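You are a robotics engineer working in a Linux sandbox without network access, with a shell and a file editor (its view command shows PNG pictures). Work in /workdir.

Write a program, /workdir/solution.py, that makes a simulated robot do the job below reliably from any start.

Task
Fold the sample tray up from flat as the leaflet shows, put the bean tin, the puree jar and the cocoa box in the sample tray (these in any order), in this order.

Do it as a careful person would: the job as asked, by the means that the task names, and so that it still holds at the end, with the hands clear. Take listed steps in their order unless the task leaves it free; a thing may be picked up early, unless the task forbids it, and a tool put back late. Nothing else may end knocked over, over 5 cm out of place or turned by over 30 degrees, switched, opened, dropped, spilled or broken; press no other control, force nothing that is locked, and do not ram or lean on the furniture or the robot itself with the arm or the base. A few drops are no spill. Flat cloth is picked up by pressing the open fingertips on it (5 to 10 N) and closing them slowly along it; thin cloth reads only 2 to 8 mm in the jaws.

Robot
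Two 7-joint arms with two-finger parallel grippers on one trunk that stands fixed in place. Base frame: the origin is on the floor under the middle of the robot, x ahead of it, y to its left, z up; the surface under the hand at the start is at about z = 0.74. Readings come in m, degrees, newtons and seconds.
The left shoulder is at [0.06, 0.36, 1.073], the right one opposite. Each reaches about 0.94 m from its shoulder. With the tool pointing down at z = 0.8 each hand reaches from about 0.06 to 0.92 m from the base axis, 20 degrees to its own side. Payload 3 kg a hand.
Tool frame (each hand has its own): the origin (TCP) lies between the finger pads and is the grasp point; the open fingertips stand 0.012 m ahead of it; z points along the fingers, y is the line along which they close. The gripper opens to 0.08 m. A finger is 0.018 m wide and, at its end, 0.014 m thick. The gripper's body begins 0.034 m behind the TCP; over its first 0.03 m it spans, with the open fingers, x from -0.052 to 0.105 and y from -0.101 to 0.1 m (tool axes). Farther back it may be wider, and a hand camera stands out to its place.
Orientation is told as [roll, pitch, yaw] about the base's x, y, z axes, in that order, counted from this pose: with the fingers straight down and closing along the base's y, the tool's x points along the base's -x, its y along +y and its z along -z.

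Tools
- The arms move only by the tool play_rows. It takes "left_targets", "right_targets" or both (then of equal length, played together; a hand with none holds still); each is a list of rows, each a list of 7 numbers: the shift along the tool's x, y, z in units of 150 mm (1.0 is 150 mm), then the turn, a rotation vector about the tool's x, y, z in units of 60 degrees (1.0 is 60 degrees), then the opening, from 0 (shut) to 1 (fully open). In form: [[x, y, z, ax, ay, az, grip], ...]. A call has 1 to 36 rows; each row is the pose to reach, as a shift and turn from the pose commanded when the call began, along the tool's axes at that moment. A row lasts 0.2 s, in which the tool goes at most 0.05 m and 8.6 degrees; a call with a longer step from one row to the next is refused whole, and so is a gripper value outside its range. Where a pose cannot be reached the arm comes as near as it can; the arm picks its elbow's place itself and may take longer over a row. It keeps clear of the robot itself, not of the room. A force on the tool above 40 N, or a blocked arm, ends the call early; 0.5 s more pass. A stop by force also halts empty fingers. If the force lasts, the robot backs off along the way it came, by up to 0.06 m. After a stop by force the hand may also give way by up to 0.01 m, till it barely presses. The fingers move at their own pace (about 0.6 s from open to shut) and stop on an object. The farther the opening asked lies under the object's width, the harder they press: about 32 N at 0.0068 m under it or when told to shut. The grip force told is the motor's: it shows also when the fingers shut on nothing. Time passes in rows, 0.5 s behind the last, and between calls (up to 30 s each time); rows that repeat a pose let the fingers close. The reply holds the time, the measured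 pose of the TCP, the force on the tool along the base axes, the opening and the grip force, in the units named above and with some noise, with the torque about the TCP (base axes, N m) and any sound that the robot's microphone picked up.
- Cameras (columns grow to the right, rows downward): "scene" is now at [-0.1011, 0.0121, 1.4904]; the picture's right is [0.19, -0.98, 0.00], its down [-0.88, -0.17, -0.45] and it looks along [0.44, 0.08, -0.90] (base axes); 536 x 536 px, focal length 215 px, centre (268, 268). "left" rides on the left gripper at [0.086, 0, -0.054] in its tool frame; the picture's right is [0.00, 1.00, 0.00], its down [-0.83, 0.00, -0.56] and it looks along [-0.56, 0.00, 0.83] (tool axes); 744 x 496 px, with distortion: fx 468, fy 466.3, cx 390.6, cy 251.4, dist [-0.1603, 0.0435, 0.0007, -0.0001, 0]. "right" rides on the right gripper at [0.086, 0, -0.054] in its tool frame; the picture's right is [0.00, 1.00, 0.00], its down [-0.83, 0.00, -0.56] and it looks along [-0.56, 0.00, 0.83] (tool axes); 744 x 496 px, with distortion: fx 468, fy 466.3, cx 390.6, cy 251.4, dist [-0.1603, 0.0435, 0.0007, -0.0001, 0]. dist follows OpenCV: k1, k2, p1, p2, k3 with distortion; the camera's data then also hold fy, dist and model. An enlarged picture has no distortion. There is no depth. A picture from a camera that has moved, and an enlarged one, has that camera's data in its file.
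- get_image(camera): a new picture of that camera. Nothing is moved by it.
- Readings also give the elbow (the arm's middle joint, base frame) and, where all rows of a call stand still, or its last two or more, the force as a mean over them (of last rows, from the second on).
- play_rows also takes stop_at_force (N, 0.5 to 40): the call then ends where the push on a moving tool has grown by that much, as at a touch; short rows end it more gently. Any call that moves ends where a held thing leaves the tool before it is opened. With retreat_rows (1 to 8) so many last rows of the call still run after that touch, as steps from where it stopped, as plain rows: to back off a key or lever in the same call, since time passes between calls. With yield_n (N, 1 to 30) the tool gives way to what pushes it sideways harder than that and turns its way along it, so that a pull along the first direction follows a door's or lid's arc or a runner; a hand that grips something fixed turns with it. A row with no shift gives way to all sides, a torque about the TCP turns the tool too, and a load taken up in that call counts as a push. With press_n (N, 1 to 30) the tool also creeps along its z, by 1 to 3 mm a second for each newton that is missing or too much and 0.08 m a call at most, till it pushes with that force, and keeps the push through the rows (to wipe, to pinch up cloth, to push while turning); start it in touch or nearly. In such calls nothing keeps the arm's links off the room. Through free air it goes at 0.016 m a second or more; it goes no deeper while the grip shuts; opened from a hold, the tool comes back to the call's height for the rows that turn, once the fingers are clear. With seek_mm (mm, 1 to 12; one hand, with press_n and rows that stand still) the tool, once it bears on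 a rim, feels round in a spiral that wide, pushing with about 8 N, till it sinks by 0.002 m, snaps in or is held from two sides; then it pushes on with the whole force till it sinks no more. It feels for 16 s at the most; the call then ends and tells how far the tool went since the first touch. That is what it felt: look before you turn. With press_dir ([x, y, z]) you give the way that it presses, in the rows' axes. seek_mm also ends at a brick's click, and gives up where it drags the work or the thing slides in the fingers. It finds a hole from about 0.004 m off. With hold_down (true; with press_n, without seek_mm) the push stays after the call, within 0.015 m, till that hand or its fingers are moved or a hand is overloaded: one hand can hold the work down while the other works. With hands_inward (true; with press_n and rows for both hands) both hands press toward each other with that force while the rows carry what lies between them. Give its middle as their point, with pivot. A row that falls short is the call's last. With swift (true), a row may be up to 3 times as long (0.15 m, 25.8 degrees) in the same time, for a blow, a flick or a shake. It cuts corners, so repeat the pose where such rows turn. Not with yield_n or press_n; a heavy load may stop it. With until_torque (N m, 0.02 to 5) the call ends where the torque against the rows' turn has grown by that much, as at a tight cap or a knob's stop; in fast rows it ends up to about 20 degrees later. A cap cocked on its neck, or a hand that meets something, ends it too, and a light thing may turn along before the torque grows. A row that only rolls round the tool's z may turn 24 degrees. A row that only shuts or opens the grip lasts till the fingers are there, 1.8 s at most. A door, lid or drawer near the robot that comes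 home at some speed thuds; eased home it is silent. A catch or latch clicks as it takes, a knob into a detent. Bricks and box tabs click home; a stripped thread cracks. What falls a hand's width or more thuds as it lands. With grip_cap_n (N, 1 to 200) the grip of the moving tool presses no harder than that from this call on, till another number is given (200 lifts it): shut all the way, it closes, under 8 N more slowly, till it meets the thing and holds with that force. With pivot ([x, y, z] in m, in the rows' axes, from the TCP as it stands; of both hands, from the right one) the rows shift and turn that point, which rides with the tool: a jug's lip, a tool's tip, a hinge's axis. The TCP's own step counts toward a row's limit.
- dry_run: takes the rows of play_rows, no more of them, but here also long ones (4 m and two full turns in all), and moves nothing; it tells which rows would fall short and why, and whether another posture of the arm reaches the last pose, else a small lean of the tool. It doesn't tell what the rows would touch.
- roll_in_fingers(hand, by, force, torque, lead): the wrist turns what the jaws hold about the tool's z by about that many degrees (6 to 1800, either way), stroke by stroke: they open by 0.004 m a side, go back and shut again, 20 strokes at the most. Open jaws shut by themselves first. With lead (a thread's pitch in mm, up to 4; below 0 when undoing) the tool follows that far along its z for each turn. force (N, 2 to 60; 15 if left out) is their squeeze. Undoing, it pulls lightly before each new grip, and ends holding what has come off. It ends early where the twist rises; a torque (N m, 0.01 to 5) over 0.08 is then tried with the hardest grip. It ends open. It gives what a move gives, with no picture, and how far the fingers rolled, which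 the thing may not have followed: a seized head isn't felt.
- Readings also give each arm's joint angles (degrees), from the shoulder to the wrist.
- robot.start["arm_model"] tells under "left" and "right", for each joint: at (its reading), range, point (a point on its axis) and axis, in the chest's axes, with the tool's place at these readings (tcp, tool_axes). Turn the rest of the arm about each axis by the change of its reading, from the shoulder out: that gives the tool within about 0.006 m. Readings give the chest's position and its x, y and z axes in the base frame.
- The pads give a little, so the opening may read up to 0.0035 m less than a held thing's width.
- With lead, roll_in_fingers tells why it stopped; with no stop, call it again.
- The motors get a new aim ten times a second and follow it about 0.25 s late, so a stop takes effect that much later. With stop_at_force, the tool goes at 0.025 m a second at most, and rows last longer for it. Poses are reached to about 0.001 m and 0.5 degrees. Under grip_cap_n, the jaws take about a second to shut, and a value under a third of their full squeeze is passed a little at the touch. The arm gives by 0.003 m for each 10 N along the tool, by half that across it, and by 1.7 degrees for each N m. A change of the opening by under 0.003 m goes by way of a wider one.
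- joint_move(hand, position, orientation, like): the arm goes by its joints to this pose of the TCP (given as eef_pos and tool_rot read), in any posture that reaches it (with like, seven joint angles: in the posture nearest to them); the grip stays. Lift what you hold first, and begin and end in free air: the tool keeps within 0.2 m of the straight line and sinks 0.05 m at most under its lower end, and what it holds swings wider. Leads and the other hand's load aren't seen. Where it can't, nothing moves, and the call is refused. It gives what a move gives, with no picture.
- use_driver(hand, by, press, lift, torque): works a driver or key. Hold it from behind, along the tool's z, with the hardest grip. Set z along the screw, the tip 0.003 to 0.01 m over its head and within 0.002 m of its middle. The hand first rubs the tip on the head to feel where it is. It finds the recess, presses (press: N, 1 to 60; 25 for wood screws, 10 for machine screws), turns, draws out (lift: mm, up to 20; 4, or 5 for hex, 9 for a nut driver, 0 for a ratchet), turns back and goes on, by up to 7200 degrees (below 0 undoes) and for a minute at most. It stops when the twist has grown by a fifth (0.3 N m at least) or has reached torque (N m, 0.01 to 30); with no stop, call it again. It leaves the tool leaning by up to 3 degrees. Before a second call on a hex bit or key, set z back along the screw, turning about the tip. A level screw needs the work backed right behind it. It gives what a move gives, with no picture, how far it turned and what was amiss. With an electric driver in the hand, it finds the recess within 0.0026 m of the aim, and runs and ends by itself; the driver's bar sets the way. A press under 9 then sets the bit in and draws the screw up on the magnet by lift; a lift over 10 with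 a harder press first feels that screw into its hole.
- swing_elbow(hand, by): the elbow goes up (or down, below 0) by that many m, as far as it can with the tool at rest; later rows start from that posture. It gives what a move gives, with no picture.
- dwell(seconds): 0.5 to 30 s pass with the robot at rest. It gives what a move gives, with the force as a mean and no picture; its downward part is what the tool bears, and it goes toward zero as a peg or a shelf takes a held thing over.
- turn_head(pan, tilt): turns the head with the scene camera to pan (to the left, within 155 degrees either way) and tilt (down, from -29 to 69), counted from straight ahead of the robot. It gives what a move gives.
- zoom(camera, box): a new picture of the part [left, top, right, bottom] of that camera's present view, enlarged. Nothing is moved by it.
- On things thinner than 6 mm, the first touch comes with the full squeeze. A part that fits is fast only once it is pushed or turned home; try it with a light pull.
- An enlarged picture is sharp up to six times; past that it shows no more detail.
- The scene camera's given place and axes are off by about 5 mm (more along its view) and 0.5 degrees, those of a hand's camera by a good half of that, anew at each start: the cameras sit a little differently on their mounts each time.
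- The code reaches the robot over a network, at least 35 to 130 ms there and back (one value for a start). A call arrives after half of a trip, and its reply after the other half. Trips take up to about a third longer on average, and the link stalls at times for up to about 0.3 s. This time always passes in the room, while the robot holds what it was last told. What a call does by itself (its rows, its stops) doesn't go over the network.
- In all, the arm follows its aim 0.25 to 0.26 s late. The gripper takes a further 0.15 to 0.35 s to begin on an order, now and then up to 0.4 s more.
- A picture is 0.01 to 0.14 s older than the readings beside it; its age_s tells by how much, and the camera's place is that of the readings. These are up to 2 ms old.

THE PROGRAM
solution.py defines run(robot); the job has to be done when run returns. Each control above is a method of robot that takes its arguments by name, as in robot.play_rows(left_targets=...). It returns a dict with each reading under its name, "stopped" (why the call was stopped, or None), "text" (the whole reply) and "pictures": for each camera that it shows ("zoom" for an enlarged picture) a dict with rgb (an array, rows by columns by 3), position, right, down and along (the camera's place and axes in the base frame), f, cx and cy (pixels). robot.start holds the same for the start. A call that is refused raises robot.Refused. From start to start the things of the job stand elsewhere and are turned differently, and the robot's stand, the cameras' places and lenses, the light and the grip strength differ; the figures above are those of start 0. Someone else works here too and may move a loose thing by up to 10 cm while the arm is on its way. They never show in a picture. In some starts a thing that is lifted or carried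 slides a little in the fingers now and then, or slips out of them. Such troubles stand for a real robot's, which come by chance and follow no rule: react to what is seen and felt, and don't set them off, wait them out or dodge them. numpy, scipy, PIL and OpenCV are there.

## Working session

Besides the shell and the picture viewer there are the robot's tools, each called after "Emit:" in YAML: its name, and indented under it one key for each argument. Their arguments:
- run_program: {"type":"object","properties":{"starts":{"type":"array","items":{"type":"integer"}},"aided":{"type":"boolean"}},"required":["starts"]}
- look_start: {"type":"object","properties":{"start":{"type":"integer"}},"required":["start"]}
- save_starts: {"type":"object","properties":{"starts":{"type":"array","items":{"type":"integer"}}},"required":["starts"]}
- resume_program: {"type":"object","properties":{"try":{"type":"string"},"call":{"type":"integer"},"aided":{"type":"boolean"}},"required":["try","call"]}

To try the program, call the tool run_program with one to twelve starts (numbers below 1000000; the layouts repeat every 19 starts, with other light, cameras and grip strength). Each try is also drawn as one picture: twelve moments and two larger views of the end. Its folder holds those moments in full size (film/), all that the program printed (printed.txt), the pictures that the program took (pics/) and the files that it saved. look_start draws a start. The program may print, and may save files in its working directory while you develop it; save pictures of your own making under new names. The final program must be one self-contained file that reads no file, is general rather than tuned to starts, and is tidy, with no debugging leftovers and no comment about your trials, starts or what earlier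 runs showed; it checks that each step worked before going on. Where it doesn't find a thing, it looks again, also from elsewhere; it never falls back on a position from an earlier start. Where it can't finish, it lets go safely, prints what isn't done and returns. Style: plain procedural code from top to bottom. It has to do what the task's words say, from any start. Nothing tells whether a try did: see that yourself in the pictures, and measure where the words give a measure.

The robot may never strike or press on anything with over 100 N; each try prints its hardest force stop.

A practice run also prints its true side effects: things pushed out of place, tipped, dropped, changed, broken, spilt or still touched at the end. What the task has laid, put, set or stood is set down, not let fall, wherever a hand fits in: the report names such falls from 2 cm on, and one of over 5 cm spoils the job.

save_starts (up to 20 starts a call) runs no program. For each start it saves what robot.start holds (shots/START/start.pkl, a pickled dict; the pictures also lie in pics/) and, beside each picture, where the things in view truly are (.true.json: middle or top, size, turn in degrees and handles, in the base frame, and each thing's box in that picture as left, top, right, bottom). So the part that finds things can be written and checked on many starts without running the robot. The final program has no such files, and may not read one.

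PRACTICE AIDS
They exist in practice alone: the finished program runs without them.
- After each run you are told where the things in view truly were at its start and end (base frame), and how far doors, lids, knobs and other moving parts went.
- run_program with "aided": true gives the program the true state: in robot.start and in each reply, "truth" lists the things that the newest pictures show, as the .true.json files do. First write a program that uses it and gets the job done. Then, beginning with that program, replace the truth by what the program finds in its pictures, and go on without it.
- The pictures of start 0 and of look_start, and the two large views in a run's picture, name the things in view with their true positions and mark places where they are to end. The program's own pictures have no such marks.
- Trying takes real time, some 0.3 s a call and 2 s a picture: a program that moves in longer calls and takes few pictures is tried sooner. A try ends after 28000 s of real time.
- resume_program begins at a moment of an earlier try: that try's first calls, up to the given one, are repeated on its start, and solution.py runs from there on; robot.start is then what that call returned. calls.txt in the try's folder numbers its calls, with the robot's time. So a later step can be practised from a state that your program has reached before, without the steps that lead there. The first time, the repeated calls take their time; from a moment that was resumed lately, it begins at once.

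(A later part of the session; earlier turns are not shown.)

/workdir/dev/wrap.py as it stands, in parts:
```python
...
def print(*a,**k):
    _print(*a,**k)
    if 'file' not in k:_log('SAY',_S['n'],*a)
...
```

```bash
cd /workdir; cat src/b_vision.py; cat dev/b.sh dev/wrap.py dev/l.sh dev/r1.py dev/mont.py dev/vt.py
```

```text
# ---------------------------------------------------------------- pictures

def project(view, points):
    ray = (points - view.position) @ view.axes.T
    return view.centre + view.f * ray[..., :2] / np.maximum(ray[..., 2:], 1.0)


def unproject(view, pixel, z):
    ray = np.append((pixel - view.centre) / view.f, 1) @ view.axes
    return view.position + ray * (z - view.position[2]) / min(ray[2], -1e-3)


def in_picture(view, points):
    pixels = project(view, points)
    return bool((pixels > 0).all() and (pixels < view.bright.shape[::-1]).all())


def sample(view, image, points):
    """An image's values where a grid of points shows in it; zero outside the picture."""
    pixels = project(view, points).astype(np.float32)
    return cv2.remap(np.asarray(image, np.float32), pixels[..., 0], pixels[..., 1], cv2.INTER_LINEAR)


def prepare(picture):
    """A picture free of distortion, with colours relative to the table's, and its camera."""
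    rgb, f = np.ascontiguousarray(picture["rgb"]), picture["f"]
    centre = np.array([picture["cx"], picture["cy"]]) - 0.5
    if picture.get("dist") is not None:
        lens = np.array([[f, 0, centre[0]], [0, picture["fy"], centre[1]], [0, 0, 1]])
        f = 0.92 * f
        ideal = np.array([[f, 0, centre[0]], [0, f, centre[1]], [0, 0, 1]])
        rgb = cv2.undistort(rgb, lens, np.array(picture["dist"], float), None, ideal)
    view = SimpleNamespace(position=np.array(picture["position"]) * 1000 - TABLE_TOP, f=f, centre=centre,
                           axes=np.array([picture[name] for name in ("right", "down", "along")]))
    rgb = cv2.GaussianBlur(rgb.astype(np.float32), (0, 0), 0.7)
    seen = sample(view, rgb, grid(np.arange(300, 800, 5), np.arange(-600, 600, 5), 0)).reshape(-1, 3)
    pale = seen[(seen[:, 0] > 0.85 * seen[:, 1]) & (seen[:, 0] < 1.3 * seen[:, 1]) & (seen[:, 1] > 30)]
    if len(pale) < 20:
        raise Trouble("the table is not in the picture")
    view.colour = rgb / np.median(pale[pale[:, 1] >= np.median(pale[:, 1])], axis=0)
    view.bright = view.colour.mean(axis=2)
    red = (view.colour[..., 0] + 0.02) / (view.colour[..., 1] + 0.02)
    blue = (view.colour[..., 2] + 0.02) / (view.colour[..., 1] + 0.02)
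    view.teal = (red < 0.68) & (blue > 0.9) & (blue < 1.5)
    view.orange = (red > 1.2) & (red - 1 > 0.7 * (1 - blue)) & (blue < 1.15)
    view.purple = (red > 1.22) & (blue > 1.3)
    view.cream = (abs(red - 1) < 0.09) & (abs(blue - 1) < 0.09) & (view.bright > 0.45)
    return view


def covered(view, evidence, panels):
    """The sum of the evidence within the outline that convex panels have in a picture."""
    canvas = np.zeros(evidence.shape, np.uint8)
    for panel in panels:
        corners = np.round(np.clip(project(view, panel), -4000, 4000) * 16).astype(np.int32)
        cv2.fillConvexPoly(canvas, cv2.convexHull(corners), 1, shift=4)
    return cv2.mean(evidence, canvas)[0] * cv2.countNonZero(canvas)


def climb(score, start, steps, moves=None):
    """The values that score best, by a pattern search with shrinking steps."""
    values = np.array(start, float)
    moves = np.eye(len(values)) if moves is None else moves
    best = score(values)
    for step in steps:
        for _ in range(12):
            before = best
            for change in np.vstack([moves, -moves]) * step:
                trial = score(values + change)
                if trial > best:
                    values, best = values + change, trial
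            if best == before:
                break
    return values


def blobs(mask, least):
    """The outlines of a mask's connected parts, largest first."""
    outlines = cv2.findContours(mask.astype(np.uint8), cv2.RETR_EXTERNAL, cv2.CHAIN_APPROX_NONE)[0]
    return sorted((o for o in outlines if cv2.contourArea(o) >= least), key=cv2.contourArea, reverse=True)


def filled(shape, outline):
    return cv2.fillPoly(np.zeros(shape, np.uint8), [outline], 1)


# ---------------------------------------------------------------- finding the tray, the table and the things

PLAN_STEP = 2
PLAN_XS, PLAN_YS = np.arange(150, 1100, PLAN_STEP), np.arange(-800, 800, PLAN_STEP)


def plan_point(column, row):
    return np.stack([PLAN_XS[0] + PLAN_STEP * row, PLAN_YS[0] + PLAN_STEP * column], -1)


def within(region, point):
    row, column = np.round((point[:2] - plan_point(0, 0)) / PLAN_STEP).astype(int)
    return 0 <= row < region.shape[0] and 0 <= column < region.shape[1] and bool(region[row, column])


def fit_tray(view, guess, folds, loose=(), close=False):
    """The tray's frame and the angles of its loose creases that explain a picture best, or None."""
    teal = view.teal.astype(np.float32)
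    evidence = teal - (~view.teal & (view.bright > 0.3) & (view.colour[..., 2] < 1.15 * view.colour[..., 0]))
    ridges = cv2.morphologyEx(view.colour[..., 0] - view.colour[..., 2], cv2.MORPH_TOPHAT, np.ones((9, 9)))
    ridges = cv2.GaussianBlur(np.clip(ridges / 0.15 - 0.15, 0, 1), (0, 0), 1.5)

    def state(values):
        return values[:3] * (1, 1, 0.5), {**folds, **dict(zip(loose, np.maximum(values[3:], 0)))}

    def total(image, values):
        frame, angles = state(values)
        return covered(view, image, [to_world(frame, panel) for panel in tray_panels(angles)])

    def score(values):
        frame, angles = state(values)
        lines = sample(view, ridges, to_world(frame, tray_lines(angles))[None]).sum() if close else 0
        return total(evidence, values) + 25 * lines

    values = np.array([guess[0], guess[1], 2 * guess[2]] + [folds[crease] for crease in loose], float)
    moves = np.eye(len(values))
    values = climb(score, values, (16, 8, 4, 2, 1), moves[:3])
    # The base may also shift under its walls while their tops stay where they are.
    shear = np.array([1, 0, 0] + [crease if crease in (NEAR, FAR) else 0 for crease in loose])
    for _ in range(2 if loose else 0):
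        for move in moves[3:]:
            values = max([values] + [np.where(move, angle, values) for angle in range(0, 125, 4)], key=score)
        values = max((values + shear * shift for shift in range(-12, 13, 2)), key=score)
        values = climb(score, values, (2, 1, 0.5), np.vstack([moves, shear]))
    area = total(np.ones_like(teal), values)
    if total(teal, values) > 0.45 * area and total(view.cream.astype(np.float32), values) < 0.2 * area:
        return state(values)
    return None


def find_tray(view, folds):
    """The tray's frame from a wide picture, or None."""
    teal = sample(view, view.teal, grid(PLAN_XS, PLAN_YS, 0)) > 0.5
    teal[:, abs(PLAN_YS) > 560] = False
    fits = []
    for outline in blobs(cv2.morphologyEx(teal.astype(np.uint8), cv2.MORPH_CLOSE, np.ones((3, 3))), 2500)[:3]:
        rows, columns = np.nonzero(filled(teal.shape, cv2.convexHull(outline)))
        points = plan_point(columns, rows)
        along = np.linalg.eigh(np.cov(points.T))[1][:, 1]
        guess = (*points.mean(axis=0), wrap(np.degrees(np.arctan2(along[1], along[0])) - 90, 180))
        fits.append(fit_tray(view, guess, folds))
    return min((fit[0] for fit in fits if fit), key=lambda frame: np.hypot(frame[0], frame[1]), default=None)


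def find_table(view, tray):
    """The table's outline and bare parts, a frame on its near edge, and the depth up to the leaflet."""
    plan = grid(PLAN_XS, PLAN_YS, 0)
    cream = (sample(view, view.cream, plan) > 0.5).astype(np.uint8)
    blank = np.minimum(distance_to_area(plan, tray, -123, 123, -165, 165),
                       distance_to_area(plan, tray, -66, 66, -225, 225))
    solid = cv2.morphologyEx(cream, cv2.MORPH_OPEN, np.ones((9, 9)))
    parts = [o for o in blobs(solid, 1500) if blank[filled(cream.shape, o) > 0].min() < 40]
    if not parts:
        raise Trouble("the table is not found")
    top = filled(cream.shape, cv2.convexHull(np.vstack(parts)))
    middle = (abs(PLAN_YS) < 300) & top.any(axis=0)
    slope, offset = np.polyfit(PLAN_YS[middle], PLAN_XS[top.argmax(axis=0)][middle], 1)
    edge = np.array([offset, 0, -np.degrees(np.arctan(slope))])
    drawings = (sample(view, view.teal, plan) > 0.5) & (blank > 15) & (cv2.erode(top, np.ones((15, 15))) > 0)
    drawings = to_frame(edge, plan[cv2.morphologyEx(drawings.astype(np.uint8), cv2.MORPH_OPEN, np.ones((7, 7))) > 0])
    drawings = drawings[drawings[:, 0] > 250]
    if len(drawings) < 200:
        raise Trouble("the leaflet is not found")
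    lowest = drawings[drawings[:, 0] < drawings[:, 0].min() + 130]
    return SimpleNamespace(top=top, edge=edge, bare=top & (cream | (blank < 15)), depth=drawings[:, 0].min() - 58,
                           leaflet=(lowest[:, 1].min() - 25, lowest[:, 1].max() + 25))


def find_tin(view, region):
    """The tin shows a dark disc in a bright ring."""
    image = sample(view, view.colour[..., 2], grid(PLAN_XS, PLAN_YS, THINGS["bean tin"].height))
    x, y = np.meshgrid(*[np.arange(-14, 15) * PLAN_STEP] * 2)
    radius, sector = np.hypot(x, y), np.round(np.arctan2(y, x) * 4 / np.pi) % 8

    def mean(part):
        return cv2.filter2D(image, -1, (part / part.sum()).astype(np.float32))

    score = np.min([mean((abs(radius - 22.5) < 2) & (sector == k)) - mean((abs(radius - 15.5) < 2) & (sector == k))
                    for k in range(8)], axis=0) * region * (mean(radius < 17) < 0.8)
    row, column = np.unravel_index(cv2.GaussianBlur(score, (0, 0), 0.8).argmax(), score.shape)
    return np.array([*plan_point(column, row), 0.0]), score[row, column] / 0.3


def find_jar(view, region):
    """The jar shows its purple lid."""
    purple = sample(view, view.purple, grid(PLAN_XS, PLAN_YS, THINGS["puree jar"].height - 6)) * region > 0.5
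    for outline in blobs(purple, 100)[:1]:
        hull = cv2.moments(cv2.convexHull(outline))
        share = hull["m00"] * PLAN_STEP ** 2 / 1900
        return np.array([*plan_point(hull["m10"] / hull["m00"], hull["m01"] / hull["m00"]), 0.0]), min(share, 1 / share)
    return None, 0.0


def find_box(view, region):
    """The box is orange but for its lettering and a label low on its side; its length is its frame's y."""
    box = THINGS["cocoa box"]
    top, foot = (rectangle(-box.width / 2, box.width / 2, -box.length / 2, box.length / 2, z) for z in (box.height, 0))
    found = (None, 0.0)
    for outline in blobs(cv2.morphologyEx(view.orange.astype(np.uint8), cv2.MORPH_OPEN, np.ones((5, 5))), 150):
        hull = filled(view.orange.shape, cv2.convexHull(outline)).astype(np.float32)
        middle = unproject(view, outline[:, 0].mean(axis=0), 0.7 * box.height)
        area = hull.sum() * (np.linalg.norm(middle - view.position) / view.f) ** 2
        if not (within(region, middle) and 1000 < area < 8000):
            continue
        ones, inside, missing = np.ones_like(hull), 1.2 * hull - 0.2, 1 - hull

        def score(frame):
            return (covered(view, inside, [to_world(frame, np.vstack([top, foot]))])
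                    - covered(view, missing, [to_world(frame, top)]))

        frame = max((climb(score, (*middle[:2], yaw), (8, 4, 2, 1, 0.5)) for yaw in (-60, 0, 60)), key=score)
        lid, body = [to_world(frame, top)], [to_world(frame, np.vstack([top, foot]))]
        match = min(covered(view, hull, lid) / max(covered(view, ones, lid), 1), covered(view, hull, body) / hull.sum())
        if in_picture(view, body[0]) and match ** 2 > found[1]:
            found = (frame, match ** 2)
    return found


def find_thing(name, views, region):
    """A thing's frame from the picture that shows it best, or None."""
    finder = {"bean tin": find_tin, "puree jar": find_jar, "cocoa box": find_box}[name]
    frame, match = max((finder(view, region) for view in views), key=lambda found: found[1])
    return frame if match > 0.55 else None


#!/bin/bash
# b.sh [final | extra.py [state.pkl]]
cd /workdir; cat src/a_head.py src/b_vision.py src/c_motion.py src/d_job.py > solution.py
if [ "$1" != final ]; then cat dev/wrap.py >> solution.py
 if [ -n "$2" ]; then python3 -c "
import sys,base64,zlib;print('import base64,zlib;STATE=_pk.loads(zlib.decompress(base64.b64decode(%r)))'%base64.b64encode(zlib.compress(open(sys.argv[1],'rb').read())))" $2 >> solution.py; fi
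 if [ -n "$1" ]; then cat $1 >> solution.py; fi; fi
python3 -m py_compile solution.py


# ---- dev wrapper
import sys as _sys, pickle as _pk, traceback as _tb, time as _time
_T0=_time.strftime('%H:%M:%S');_LOG=open('log.txt','w');_S={'n':0,'T':{},'bot':None}
def _log(*a): print(' '.join(str(np.round(x,1).tolist() if isinstance(x,(np.ndarray,float)) else x) for x in a).replace(', ',' '),file=_LOG,flush=True)
class _Proxy:
    def __init__(s,r): s._r=r;s.start=r.start;s.Refused=r.Refused
    def __getattr__(s,name):
        def f(**k):
            fr=_sys._getframe(1);st=[]
            while fr and fr.f_code.co_name!='run':
                if 'bot' in fr.f_locals:_S['bot']=fr.f_locals['bot']
                st.append(fr.f_code.co_name);fr=fr.f_back
            b=_S['bot'];r=getattr(s._r,name)(**k);_S['n']+=1;m=[f"#{_S['n']}",'<'.join([x for x in st if x not in('play','look','w')][:2])]
            t=r.get('truth')
            if t:
                for x in (t['things'] if isinstance(t,dict) else t):_S['T'][x['name']]=x
            if name in('play_rows','dwell'):
                o=SimpleNamespace(reading=r,tray=b.tray)
                for h in SIDES:
                    if h+'_targets' in k or name=='dwell':m+=[h[0],to_frame(b.tray,measured(o,h)[0]),'F',force(o,h),'g%.1f'%finger_gap(o,h)]
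                m+=[l.replace('the force on the tool','F')[:200] for l in r['text'].split('\n') if not l.startswith(('t:','left_','right_','chest','head','left joints','right joints','stops so far'))]
                m.append('t%.0f'%r['t'])
                if 'park' in st:m+=['J',np.array(r['left_joint angles']),np.array(r['right_joint angles'])]
            else:m+=[name,k.get('camera','')]
            _log(*m);return r
        return f
def _true():
    T=_S['T']
    if 'sample tray' not in T:return ''
    t=T['sample tray'];sh=lambda n:''.join(w[0] for w in n.split()[2:])
    return 'TRUE '+str([round(t['centre'][0]*1e3),round(t['centre'][1]*1e3),t['yaw']%180-90])+' '+' '.join(f"{sh(n)}={t['now']:.0f}" for n,t in sorted(T.items()) if abs(t.get('now',0))>1.5)
def _after(name,fn):
    g=globals()[name]
    def w(*a,**k):
        try:r=g(*a,**k)
        except Exception as e:_log('RAISE',name,e);raise
        fn(r,*a);return r
    globals()[name]=w
def _err(n,f):
    t=_S['T'].get(n)
    return n.split()[1]+' '+('NONE' if f is None else str(np.round(f).astype(int).tolist())+('' if not t else ' e%.0f,%.0f'%(f[0]-t['centre'][0]*1e3,f[1]-t['centre'][1]*1e3)+(',%.0f'%wrap(f[2]-t['yaw']+90,180) if n=='cocoa box' else '')+(' TILT%.0f'%t['tilt'] if t['tilt']>3 else '')))
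def _save(b): _pk.dump({k:v for k,v in vars(b).items() if k not in('robot','reading','table')}|{'table':b.table and {k:(np.packbits(v>0) if k in('top','bare') else v) for k,v in vars(b.table).items()}},open(f"state{_S['n']}.pkl",'wb'))
_after('survey',lambda r,b:(_log('SURVEY',_S['n'],b.tray,*[_err(n,f) for n,f in b.things.items()],'edge',b.table.edge,float(b.table.depth))))
_after('inspect',lambda r,b,*a:(_log('INSPECT',_S['n'],b.tray,[round(float(b.folds[k])) for k in b.loose],_true()),_save(b)))
_after('grasp',lambda r,b,n,h,*a:_log('GRASP',_S['n'],_err(n,b.things[n]),h,'yaw',float(b.aim[h][3]),'gap',finger_gap(b,h)))
for _n in('slide','crease_long_wall','roll_end','press_tabs','move_thing'):_after(_n,lambda r,*a,_n=_n:_log('DONE',_n,_S['n'],r))
_after('look_inside',lambda r,b:_log('INSIDE',*[_err(n,f) for n,f in b.packed.items()]))
_print=print
def print(*a,**k):
    _print(*a,**k)
    if 'file' not in k:_log('SAY',_S['n'],*a)
_run=run
def run(robot):
    try:
        (globals().get('main') or _run)(_Proxy(robot))
    except Exception:_log('CRASH',_tb.format_exc())
    _log('END',_S['n'],'cpu',_time.process_time(),'wall',_time.strftime('%H:%M:%S'),'from',_T0)
def _resume(robot,st):
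    b=SimpleNamespace(**st);b.robot=robot;b.reading=robot.start if 'left_eef_pos' in robot.start else None
    t=dict(b.table)
    for k in('top','bare'):t[k]=np.unpackbits(t[k])[:len(PLAN_XS)*len(PLAN_YS)].reshape(len(PLAN_XS),-1)
    b.table=SimpleNamespace(**t);_S['bot']=b
    return b
#!/bin/bash
# l.sh nruns : summary of the last runs
cd /workdir; for r in $(ls -d runs/* | tail -${1:-1}); do echo "== $r"; grep -E "${G:-^[A-Z]|its limit|heard|blocked|out of reach|left the|Error|line [0-9]}" $r/log.txt | cut -c1-${C:-200}; done
def main(robot):
    bot=_resume(robot,STATE)
    bot.folds={**FLAT,NEAR:86,FAR:86};bot.loose=[NEAR,FAR];bot.locked=[]
    try:
        close_end(bot,"right","left")
        close_end(bot,"left","right")
        for name in THINGS: pack(bot,name)
    except Trouble as e: print(e)
    park(bot)
import sys,glob,os
from PIL import Image,ImageDraw
run=sys.argv[1]
if run=='last': run=sorted(glob.glob('/workdir/runs/*'))[-1]
else: run=glob.glob(f'/workdir/runs/{run}*')[0]
pat=sys.argv[2] if len(sys.argv)>2 else 'zoom'
w=int(sys.argv[3]) if len(sys.argv)>3 else 400
cols=int(sys.argv[4]) if len(sys.argv)>4 else 4
lo=int(sys.argv[5]) if len(sys.argv)>5 else 1
hi=int(sys.argv[6]) if len(sys.argv)>6 else 9999
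fs=[f for f in sorted(glob.glob(run+'/pics/*.png')) if any(p in os.path.basename(f) for p in pat.split(',')) and lo<=int(os.path.basename(f).split('_')[0])<=hi]
ims=[Image.open(f) for f in fs]
ims=[i.resize((w,int(w*i.height/i.width)),Image.LANCZOS) for i in ims]
h=max(i.height for i in ims)
W=Image.new('RGB',(w*min(cols,len(ims)),h*((len(ims)+cols-1)//cols)))
for k,(f,i) in enumerate(zip(fs,ims)):
    ImageDraw.Draw(i).text((3,3),os.path.basename(f)[:-4],fill=(255,255,0)); W.paste(i,(w*(k%cols),h*(k//cols)))
W.save('/tmp/a.png');print(run,len(ims),W.size)
import json,glob,pickle,time,sys,numpy as np,cv2
exec(open('/workdir/src/a_head.py').read()+open('/workdir/src/b_vision.py').read())
def load(f):
    f=f[:-4] if f.endswith('.png') else f
    p=json.load(open(f+'.json'));p['rgb']=cv2.imread(f+'.png')[...,::-1].copy();return p
def truth(s):
    T={}
    for f in glob.glob(f'/workdir/shots/{s}/pics/*.true.json'):
        t=json.load(open(f));t=t['things'] if isinstance(t,dict) else t
        for x in t:T[x['name']]=x
    return T
def draw(view,panels,k=1):
    im=np.clip(view.colour*[190,180,155],0,255).astype('u1')[...,::-1].copy();im=cv2.resize(im,None,fx=k,fy=k,interpolation=cv2.INTER_CUBIC)
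    for p in panels: cv2.polylines(im,[np.round(((project(view,p)+.5)*k-.5)*16).astype('i4')],True,(0,0,255),1,cv2.LINE_AA,4)
    return im
def terr(T,n,f,per=180):
    if f is None: return 'NONE'
    t=T[n];return '%.0f,%.0f'%(f[0]-t['centre'][0]*1e3,f[1]-t['centre'][1]*1e3)+(',%.1f'%wrap(f[2]-t['yaw']+90,per) if n in('sample tray','cocoa box') else '')
```

View /workdir/start0/pics/000_scene.png

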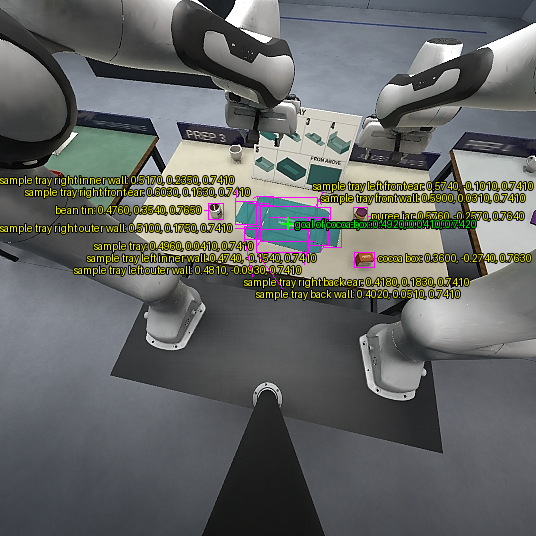

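```bash
cd /workdir; ls pics | head; ls runs/002_start1 runs/002_start1/pics runs/003_start1/pics runs/004_start9/pics | head -60; G='^(INSPECT|DONE|RAISE|GRASP|INSIDE|END)|its limit|heard|blocked' C=170 dev/l.sh 1 | head -80
```

```text
runs/002_start1:
calls.txt
film.png
printed.txt
solution.py
== runs/043_start5
RAISE grasp the bean tin is not below the hand
RAISE grasp the bean tin is not below the hand
GRASP 29 tin [466 294 0] e3,-1 left yaw 0.0 gap 50.0
DONE move_thing 33 None
RAISE grasp the cocoa box is not below the hand
RAISE grasp the cocoa box is not below the hand
RAISE grasp the cocoa box is not below the hand
RAISE grasp the cocoa box is not below the hand
RAISE grasp the cocoa box is not below the hand
RAISE grasp the cocoa box is not below the hand
RAISE grasp the cocoa box is not below the hand
RAISE grasp the cocoa box is not below the hand
RAISE grasp the cocoa box is not below the hand
RAISE grasp the cocoa box is not below the hand
RAISE grasp the cocoa box is not below the hand
RAISE grasp the cocoa box is not below the hand
RAISE grasp the cocoa box is not below the hand
RAISE grasp the cocoa box is not below the hand
RAISE grasp the cocoa box is not below the hand
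RAISE grasp the cocoa box is not below the hand
RAISE grasp the cocoa box is not below the hand
RAISE grasp the cocoa box is not below the hand
RAISE grasp the cocoa box is not below the hand
RAISE grasp the cocoa box is not below the hand
RAISE grasp the cocoa box is not below the hand
RAISE grasp the cocoa box is not below the hand
RAISE grasp the cocoa box is not below the hand
RAISE grasp the cocoa box is not below the hand
RAISE grasp the cocoa box is not below the hand
RAISE grasp the cocoa box is not below the hand
RAISE grasp the cocoa box is not below the hand
RAISE grasp the cocoa box is not below the hand
RAISE grasp the cocoa box is not below the hand
RAISE grasp the cocoa box is not below the hand
RAISE grasp the cocoa box is not below the hand
RAISE grasp the cocoa box is not below the hand
RAISE grasp the cocoa box is not below the hand
RAISE grasp the cocoa box is not below the hand
RAISE grasp the cocoa box is not below the hand
RAISE grasp the cocoa box is not below the hand
RAISE grasp the cocoa box is not below the hand
RAISE grasp the cocoa box is not below the hand
RAISE grasp the cocoa box is not below the hand
RAISE grasp the cocoa box is not below the hand
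RAISE grasp the cocoa box is not below the hand
RAISE grasp the cocoa box is not below the hand
RAISE grasp the cocoa box is not below the hand
RAISE grasp the cocoa box is not below the hand
RAISE grasp the cocoa box is not below the hand
RAISE grasp the cocoa box is not below the hand
RAISE grasp the cocoa box is not below the hand
RAISE grasp the cocoa box is not below the hand
RAISE grasp the cocoa box is not below the hand
RAISE grasp the cocoa box is not below the hand
RAISE grasp the cocoa box is not below the hand
RAISE grasp the cocoa box is not below the hand
RAISE grasp the cocoa box is not below the hand
END 431 cpu 87.6 wall 15:50:58 from 15:42:39ls: cannot access 'runs/002_start1/pics': No such file or directory
ls: cannot access 'runs/003_start1/pics': No such file or directory
ls: cannot access 'runs/004_start9/pics': No such file or directory
```

```bash
cd /workdir; ls runs/043_start5/pics | head -20; ls runs/005_start0/pics runs/006_start0/pics | head -30; python3 dev/mont.py 043_start5 zoom 450 3 1 6
```

```text
000_left.json
000_left.png
000_right.json
000_right.png
000_scene.json
000_scene.png
003_scene.json
003_scene.png
004_zoom.json
004_zoom.png
005_zoom.json
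005_zoom.png
006_zoom.json
006_zoom.png
007_scene.json
007_scene.png
008_zoom.json
008_zoom.png
009_zoom.json
009_zoom.png
/workdir/runs/043_start5 3 (1350, 450)ls: cannot access 'runs/005_start0/pics': No such file or directory
ls: cannot access 'runs/006_start0/pics': No such file or directory
```

View /tmp/a.png

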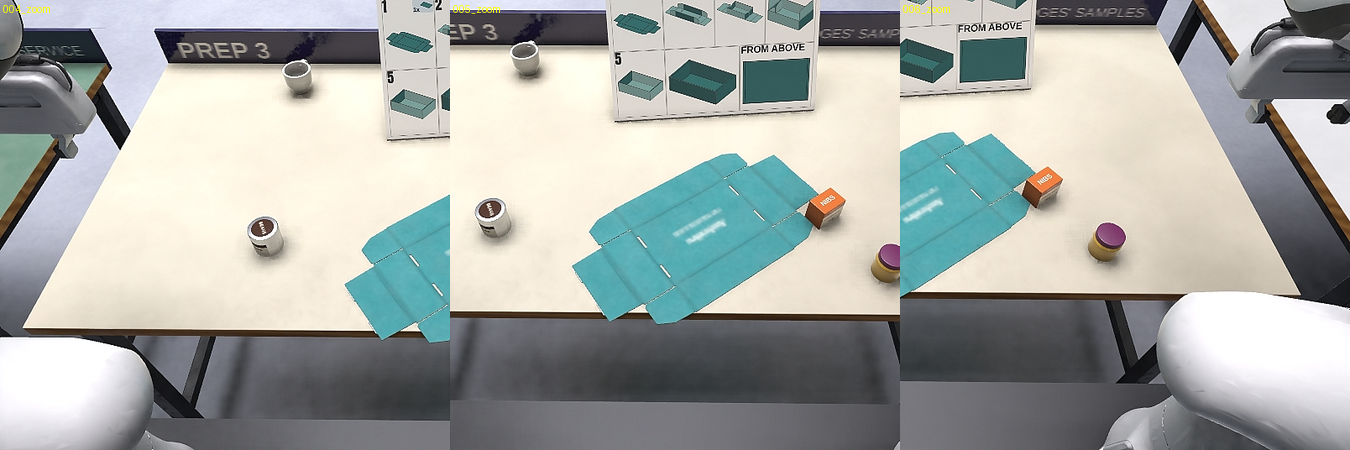

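```bash
cd /workdir; ls pics start0/pics; grep -l "" runs/00[2-9]*/solution.py | head -3; grep -n "zoom" runs/00[2-4]*/solution.py | head; ls runs/003_start1 runs/004_start9
```

```text
pics:

start0/pics:
000_left.json
000_left.png
000_right.json
000_right.png
000_scene.json
000_scene.png
runs/002_start1/solution.py
runs/003_start1/solution.py
runs/004_start9/solution.py
runs/002_start1/solution.py:15:        z=robot.zoom(camera='scene',box=[int(x) for x in b])
runs/002_start1/solution.py:16:        print(z['text'],z['pictures']['zoom']['rgb'].shape)
runs/002_start1/solution.py:18:    z=robot.zoom(camera='scene',box=[int(x) for x in [u-65,v-50,u+65,v+50]])
runs/003_start1/solution.py:15:        z=robot.zoom(camera='scene',box=[int(x) for x in b])
runs/003_start1/solution.py:16:        print(z['text'],z['pictures']['zoom']['rgb'].shape)
runs/003_start1/solution.py:18:    z=robot.zoom(camera='scene',box=[int(x) for x in [u-65,v-50,u+65,v+50]])
runs/003_start1/solution.py:21:    robot.zoom(camera='scene',box=[50,150,250,350])
runs/003_start1/solution.py:22:    robot.zoom(camera='scene',box=[300,150,500,350])
runs/004_start9/solution.py:32:def zoom(X,half,cam='scene',p=None):
runs/004_start9/solution.py:36:    return call('zoom',camera=cam,box=[int(max(0,u-h)),int(max(0,v-h)),int(min(W,u+h)),int(min(H,v+h))])
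runs/003_start1:
calls.txt
film.png
printed.txt
solution.py

runs/004_start9:
calls.txt
film.png
log.txt
printed.txt
solution.py
```

```bash
cd /workdir; python3 - <<'E'
from PIL import Image
ims=[Image.open(f) for f in ('runs/043_start16/pics/005_zoom.png','runs/043_start5/pics/005_zoom.png')]
print([i.size for i in ims])
a=ims[0];w,h=a.size
a.crop((int(w*.15),0,int(w*.9),int(h*.55))).resize((1100,int(1100*.55/.75)),Image.LANCZOS).save('/tmp/a.png')
E
```

```text
[(536, 536), (536, 536)]
```

View /tmp/a.png

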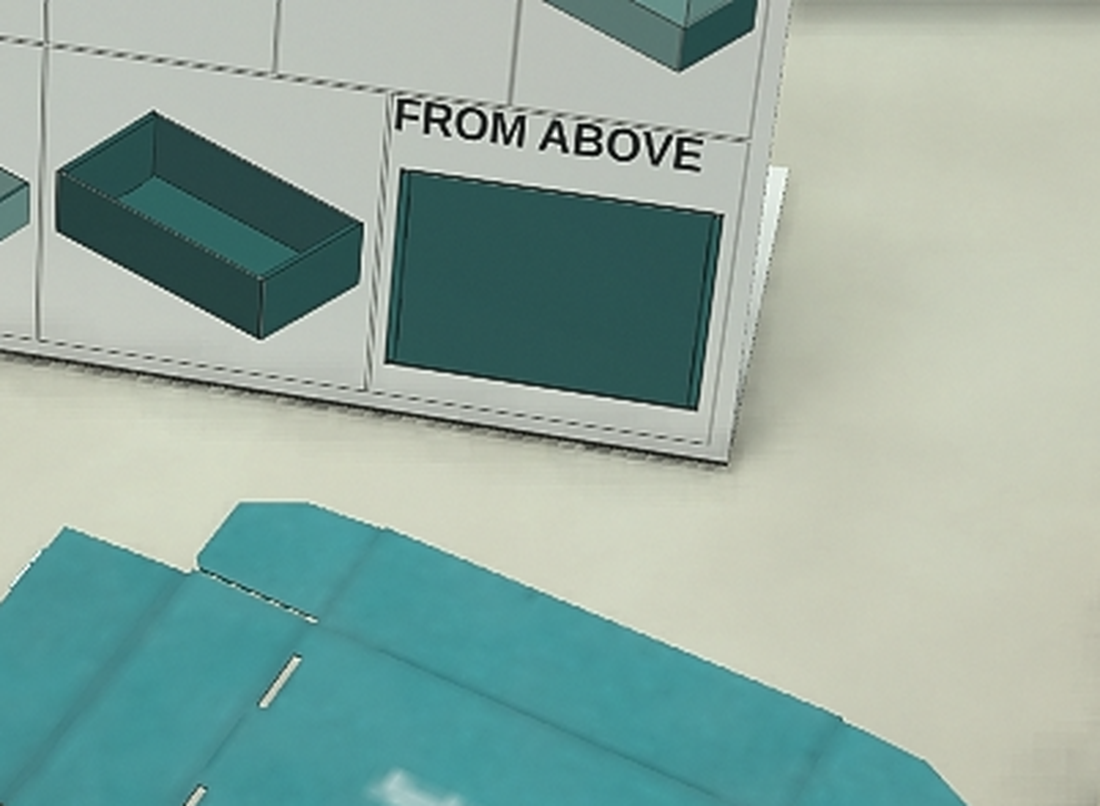

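```bash
cd /workdir; for r in 043_start2 043_start16; do echo == $r; grep -E "^INSPECT" runs/$r/log.txt | cut -c1-170 | head -16; done; grep -n crease_ear runs/043_start2/log.txt | head -8 | cut -c1-220
```

```text
== 043_start2
INSPECT 55 [610.0 -10.2 -2.0] [0 0] TRUE [612 -15 -2.0] 
INSPECT 89 [613.0 -10.9 -1.5] [0 0] TRUE [615 -16 -1.0] 
INSPECT 96 [613.0 -10.9 -1.2] [1 0] TRUE [615 -16 -1.0] 
INSPECT 133 [617.5 -12.0 -0.5] [86 0] TRUE [619 -17 0.0] fw=86
INSPECT 155 [550.7 7.3 1.2] [86 0] TRUE [553 2 1.0] fw=86
INSPECT 175 [549.8 6.8 0.7] [86 87] TRUE [552 2 1.0] bw=87 fw=86 lbe=-8 rbe=-8
INSPECT 187 [550.3 6.9 0.9] [86 88 0 0] TRUE [552 2 1.0] bw=87 fw=86 lbe=-8 rbe=-8
INSPECT 202 [518.4 32.9 -11.5] [86 88 1 0] TRUE [519 28 -12.0] bw=87 fw=86 lbe=-8 rbe=2
INSPECT 219 [499.9 73.9 -27.5] [86 78 5 0] TRUE [500 69 -28.0] bw=78 fw=86 lbe=-7 rbe=5
INSPECT 242 [499.9 73.9 -27.5] [86 80 5 0] TRUE [500 69 -28.0] bw=78 fw=86 lbe=-7 rbe=5
INSPECT 259 [501.4 123.9 -41.5] [86 84 7 0] TRUE [500 119 -41.0] bw=83 fw=86 lbe=-7 rbe=8
INSPECT 280 [501.4 123.9 -41.5] [86 84 6 0] TRUE [500 119 -41.0] bw=83 fw=86 lbe=-7 rbe=8
INSPECT 311 [513.7 170.4 -53.7] [86 86 13 0] TRUE [512 165 -54.0] bw=87 fw=85 lbe=-7 rbe=15 row=-2
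INSPECT 331 [526.1 187.2 -58.5] [82 78 89 66] TRUE [524 183 -58.0] bw=78 fw=81 lbe=-7 rbe=89 rfe=67 row=-2
INSPECT 345 [531.8 207.9 -64.8] [75 79 88 78] TRUE [529 204 -65.0] bw=78 fw=74 lbe=-7 rbe=89 rfe=78
== 043_start16
INSPECT 61 [365.3 -1.9 -1.9] [5 5] TRUE [365 0 -2.0] 
INSPECT 84 [368.1 -2.5 -1.1] [16 6] TRUE [368 -1 -1.0] fw=7
INSPECT 93 [367.6 -2.5 -1.1] [16 8] TRUE [368 -1 -1.0] fw=7
INSPECT 116 [367.6 -2.5 -1.1] [17 8] TRUE [368 -1 -1.0] fw=7
INSPECT 145 [371.1 -1.5 -0.6] [88 4] TRUE [371 -1 -1.0] fw=89 lfe=-13 rfe=-13
INSPECT 176 [294.6 -2.5 -0.4] [90 4] TRUE [294 0 0.0] fw=88 lfe=-13 rfe=-13
INSPECT 202 [294.2 -4.0 -0.9] [88 86] TRUE [293 0 -1.0] bw=87 fw=88 lbe=-6 lfe=-13 rbe=-6 rfe=-13
INSPECT 326 [338.1 -4.0 -0.3] [88 86 0 120] TRUE [337 0 0.0] bw=86 fw=88 lbe=-6 lfe=-13 rbe=-6 rfe=-13
INSPECT 341 [321.4 15.2 -6.6] [88 87 12 120] TRUE [321 19 -6.0] bw=87 fw=88 lbe=-6 lfe=-13 rbe=15 rfe=-13
INSPECT 351 [321.4 19.2 -6.4] [88 77 82 120] TRUE [321 19 -6.0] bw=78 fw=88 lbe=-6 lfe=-13 rbe=86 rfe=-13
INSPECT 388 [320.9 18.7 -6.4] [80 83 79 4] TRUE [322 19 -6.0] bw=85 fw=79 lbe=-6 lfe=-13 rbe=86 rfe=-13 riw=57 row=47
INSPECT 416 [321.4 17.7 -6.1] [77 84 0 50] TRUE [321 19 -6.0] bw=86 fw=77 lbe=-6 lfe=-12 rbe=90 rfe=-14 riw=92 row=90 rwt=88
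INSPECT 439 [332.3 6.8 -10.0] [78 86 92 7] TRUE [331 9 -10.0] bw=86 fw=79 lbe=93 lfe=7 rbe=90 rfe=-14 riw=94 row=90 rwt=86
INSPECT 458 [331.3 5.3 -9.8] [78 86 92 6] TRUE [330 7 -10.0] bw=86 fw=79 lbe=93 lfe=7 rbe=90 rfe=-14 riw=93 row=90 rwt=86
INSPECT 479 [331.3 2.8 -9.8] [78 86 92 5] TRUE [330 4 -10.0] bw=86 fw=79 lbe=93 lfe=7 rbe=90 rfe=-14 riw=92 row=90 rwt=87
INSPECT 498 [331.8 2.3 -9.8] [78 86 93 6] TRUE [330 3 -10.0] bw=86 fw=79 lbe=93 lfe=7 rbe=90 rfe=-14 riw=91 row=90 rwt=88
218:#192 travel<crease_ear r [100.8 -140.6 16.5] F [0.0 1.5 -0.9] g0.0 t389
219:#193 travel<crease_ear r [103.8 -139.5 20.1] F [0.2 -0.6 -0.3] g0.0 t390
220:#194 crease_ear<fold_ears r [26.9 -84.8 21.9] F [0.4 0.4 3.1] g0.0 stopped in row 34 (left hand): F passed its limit at 40 N (the readings are from after the stop); the commanded pose is now the measured one t398
235:#206 travel<crease_ear r [100.9 -139.1 18.9] F [-0.6 -0.8 0.2] g0.0 t421
236:#207 crease_ear<fold_ears r [32.8 -86.0 18.6] F [4.3 -15.0 2.8] g0.0 t429
237:#208 crease_ear<fold_ears l [3.0 112.9 2.7] F [-2.8 13.8 23.3] g77.8 r [32.5 -85.6 18.2] F [4.8 -15.1 1.4] g0.0 t441
238:#209 crease_ear<fold_ears r [38.1 -128.3 84.7] F [0.5 -0.6 0.4] g0.0 t445
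239:#210 travel<crease_ear r [-103.2 -137.0 18.6] F [-0.8 0.0 0.5] g0.0 t448
```

```bash
cd /workdir; grep -hE "^#[0-9]+ slide<" runs/043_start16/log.txt runs/043_start2/log.txt | sed 's/(the readings are from after the stop); the commanded pose is now the measured one//; s/<bring_blank//' | cut -c1-200 | head -42; grep -n "press_n" dev/*.py | cut -c1-170 | head -20
```

```text
#38 slide l [1.1 112.3 2.2] F [-3.6 1.2 13.3] g80.2 r [0.4 -112.5 2.2] F [1.8 -5.5 13.0] g79.8 t62
#39 slide l [-31.0 88.1 2.2] F [3.5 2.5 11.0] g79.6 r [31.3 -124.8 1.9] F [-6.0 0.5 14.6] g79.1 t70
#40 slide l [-41.0 81.0 2.3] F [-0.7 -0.0 0.5] g79.9 r [39.7 -127.5 2.2] F [0.1 -0.0 0.4] g79.9 stopped in row 13 (left hand): F passed its limit at 40 N  t73
#50 slide l [-1.1 111.8 2.1] F [-7.0 2.5 17.1] g79.9 r [-0.0 -111.3 2.1] F [-3.8 -4.6 15.7] g79.9 t91
#51 slide l [-29.1 102.8 2.1] F [4.6 3.2 12.7] g79.9 r [10.7 -115.4 1.9] F [-6.2 -0.5 16.5] g79.4 t99
#52 slide l [-32.8 102.3 27.4] F [-0.6 0.2 0.3] g79.9 r [12.6 -115.6 26.5] F [-0.5 0.1 -1.1] g79.9 t100
#155 slide l [1.2 112.1 2.2] F [-2.7 1.6 12.8] g79.6 r [0.4 -111.5 2.0] F [-3.0 -4.1 16.1] g79.6 t314
#156 slide l [-37.9 112.1 2.1] F [3.6 1.2 12.3] g79.5 r [-35.9 -110.6 2.0] F [5.0 -2.2 15.5] g79.5 t321
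#157 slide l [-59.9 112.3 2.3] F [-0.4 1.2 2.3] g79.6 r [-57.6 -110.0 2.3] F [0.5 0.1 -0.2] g79.6 stopped in row 20 (left hand): F passed its limit at 40 N  t326
#167 slide l [-0.7 110.8 2.2] F [0.7 3.6 14.1] g79.6 r [1.0 -111.3 2.1] F [-2.1 0.9 17.0] g79.5 t346
#168 slide l [-24.4 111.3 2.2] F [4.8 0.3 12.5] g79.5 r [-22.0 -109.8 1.9] F [6.1 0.2 15.5] g79.6 t351
#169 slide l [-27.5 111.4 26.0] F [0.2 -0.0 -0.5] g79.6 r [-24.6 -111.3 26.9] F [-0.8 -0.8 -0.7] g79.6 t352
#211 slide l [-0.8 112.0 2.1] F [-1.9 2.2 15.5] g79.6 r [-0.8 -110.4 2.3] F [-2.2 -1.1 21.1] g80.1 t445
#212 slide l [3.5 111.5 2.3] F [0.4 0.4 0.4] g79.6 r [3.6 -111.1 2.5] F [-0.1 0.4 0.5] g80.2 stopped in row 7 (right hand): F passed its limit at 40 N  t447
#221 slide l [0.2 112.1 1.9] F [-2.1 1.8 16.3] g79.6 r [0.4 -112.7 2.1] F [0.6 -0.3 17.6] g80.2 t466
#222 slide l [4.9 112.7 2.3] F [0.1 1.1 4.5] g79.6 r [6.5 -112.9 2.7] F [0.9 0.0 0.3] g80.2 stopped in row 8 (right hand): F passed its limit at 40 N  t468
#231 slide l [-0.3 111.9 2.1] F [-1.6 3.3 19.9] g79.6 r [0.9 -111.5 2.2] F [-4.5 -1.7 17.8] g80.1 t486
#232 slide l [4.1 112.0 2.4] F [0.8 1.1 1.9] g79.5 r [6.2 -111.6 2.4] F [0.8 -1.1 1.1] g80.2 stopped in row 8 (left hand): F passed its limit at 40 N  t488
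#242 slide l [-0.8 109.6 2.0] F [-1.0 2.5 17.3] g79.6 r [0.5 -110.6 2.1] F [0.8 -0.9 19.2] g80.1 t507
#243 slide l [1.5 109.9 2.1] F [-0.2 -0.1 1.1] g79.6 r [3.3 -110.4 2.5] F [-0.6 0.5 -0.5] g80.2 stopped in row 6 (left hand): F passed its limit at 40 N  t509
#252 slide l [1.2 111.8 1.9] F [-1.2 2.9 20.1] g79.6 r [0.1 -112.8 2.1] F [-1.6 -1.8 16.9] g80.2 t527
#253 slide l [2.4 111.9 2.2] F [0.8 0.2 0.1] g79.6 r [2.0 -112.6 3.1] F [-0.5 0.5 0.7] g80.2 stopped in row 5 (right hand): F passed its limit at 40 N  t529
#262 slide l [-0.6 112.3 1.9] F [-1.1 1.4 16.9] g79.6 r [-0.4 -111.8 2.3] F [-2.4 -1.9 16.3] g80.1 t547
#263 slide l [1.0 112.4 2.3] F [0.4 -0.3 1.3] g79.6 r [0.5 -111.6 2.5] F [-0.2 -0.5 0.3] g80.2 stopped in row 4 (right hand): F passed its limit at 40 N  t548
#272 slide l [0.2 111.8 2.1] F [-1.3 1.9 16.9] g79.6 r [0.5 -109.7 2.2] F [-2.0 -2.4 17.2] g80.2 t567
#273 slide l [4.4 112.5 2.3] F [-0.7 2.6 4.5] g79.5 r [4.1 -109.4 2.4] F [-0.1 0.8 0.4] g80.1 stopped in row 7 (left hand): F passed its limit at 40 N  t569
#283 slide l [0.3 111.2 2.0] F [-2.1 3.2 16.3] g79.6 r [-0.1 -112.4 2.1] F [-5.7 -1.3 21.2] g80.2 t588
#284 slide l [4.5 111.1 2.3] F [0.9 0.5 0.3] g79.6 r [5.3 -111.7 2.6] F [-0.2 -1.0 -0.5] g80.2 stopped in row 6 (right hand): F passed its limit at 40 N  t590
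#293 slide l [0.0 112.1 2.0] F [-1.5 3.4 16.7] g79.6 r [0.6 -114.0 2.1] F [-3.7 -4.1 20.7] g80.2 t608
#294 slide l [5.3 112.9 2.4] F [-0.6 1.2 0.8] g79.6 r [6.6 -112.6 2.6] F [-0.9 1.9 1.0] g80.2 stopped in row 8 (right hand): F passed its limit at 40 N  t610
#303 slide l [-0.5 112.3 2.0] F [-1.4 3.9 17.7] g79.6 r [-1.3 -110.6 2.1] F [0.6 1.7 15.8] g80.2 t629
#304 slide l [0.6 112.1 2.3] F [0.7 0.1 -0.7] g79.6 r [1.0 -110.6 2.4] F [-0.4 0.3 1.0] g80.2 stopped in row 5 (right hand): F passed its limit at 40 N  t630
#313 slide l [1.5 112.2 2.3] F [-1.1 2.6 20.6] g79.6 r [1.3 -112.1 2.1] F [-2.7 -1.1 16.7] g80.1 t649
#314 slide l [6.6 112.4 2.0] F [0.7 0.2 1.8] g79.6 r [7.0 -112.7 2.4] F [-0.7 0.7 3.8] g80.2 stopped in row 8 (left hand): F passed its limit at 40 N  t651
#44 slide l [-0.0 110.4 2.2] F [-1.0 2.1 7.6] g80.0 r [0.3 -113.3 2.2] F [-3.4 -2.0 12.4] g79.9 t72
#45 slide l [-19.9 145.7 2.3] F [1.1 -2.7 8.4] g79.8 r [-0.6 -77.4 2.1] F [-1.3 -5.9 12.4] g79.9 t80
#46 slide l [-41.4 184.0 2.3] F [2.7 -3.4 9.1] g79.1 r [-3.1 -35.3 2.4] F [0.9 -3.9 10.6] g79.9 t87
#47 slide l [-55.2 207.6 2.3] F [2.6 -2.8 8.4] g79.1 r [-5.2 -8.9 2.3] F [-1.9 -5.1 12.2] g79.9 t92
#48 slide l [-57.2 209.2 26.6] F [-0.2 0.3 0.3] g80.0 r [-7.0 -8.7 27.7] F [-0.6 -0.4 0.4] g79.9 t94
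#143 slide l [3.5 111.0 2.1] F [-3.9 2.1 12.3] g80.0 r [-0.6 -111.8 2.2] F [-5.1 -4.4 13.0] g80.3 t281
#144 slide l [-35.6 121.4 2.3] F [3.0 -1.7 8.3] g79.5 r [-38.7 -100.4 2.2] F [2.8 -0.5 11.1] g80.3 t288
#145 slide l [-70.0 130.2 2.2] F [3.5 -2.5 10.1] g79.7 r [-72.9 -90.9 2.0] F [2.3 -1.2 10.9] g80.3 t295
dev/e2.py:11:    still('right',12,press_n=8,press_dir=pdir('right',1,0,0))
dev/e3.py:11:    still('right',6,press_n=7,press_dir=pdir('right',1,0,0))
dev/e5.py:6:    still('left',6,press_n=8)
dev/e5.py:7:    mv('left',rel('left',(-30,0,0)),step=0.004,press_n=8)
dev/e6.py:7:    mv(h,[(None,None,None)]*3+[pt(66+57*cs(a)[0],z+57*cs(a)[1]) for a in np.arange(3,31,3)],press_n=5,press_dir=pdir(h,*d))
dev/fold.py:10:    still(h,6,press_n=7,press_dir=pdir(h,*d))
dev/lib.py:64:        if r['stopped'] or 'press_n' in kw:
dev/lib.py:110:    return still(h,8,press_n=n,hold_down=True,press_dir=pdir(h,0,0,-1))
```

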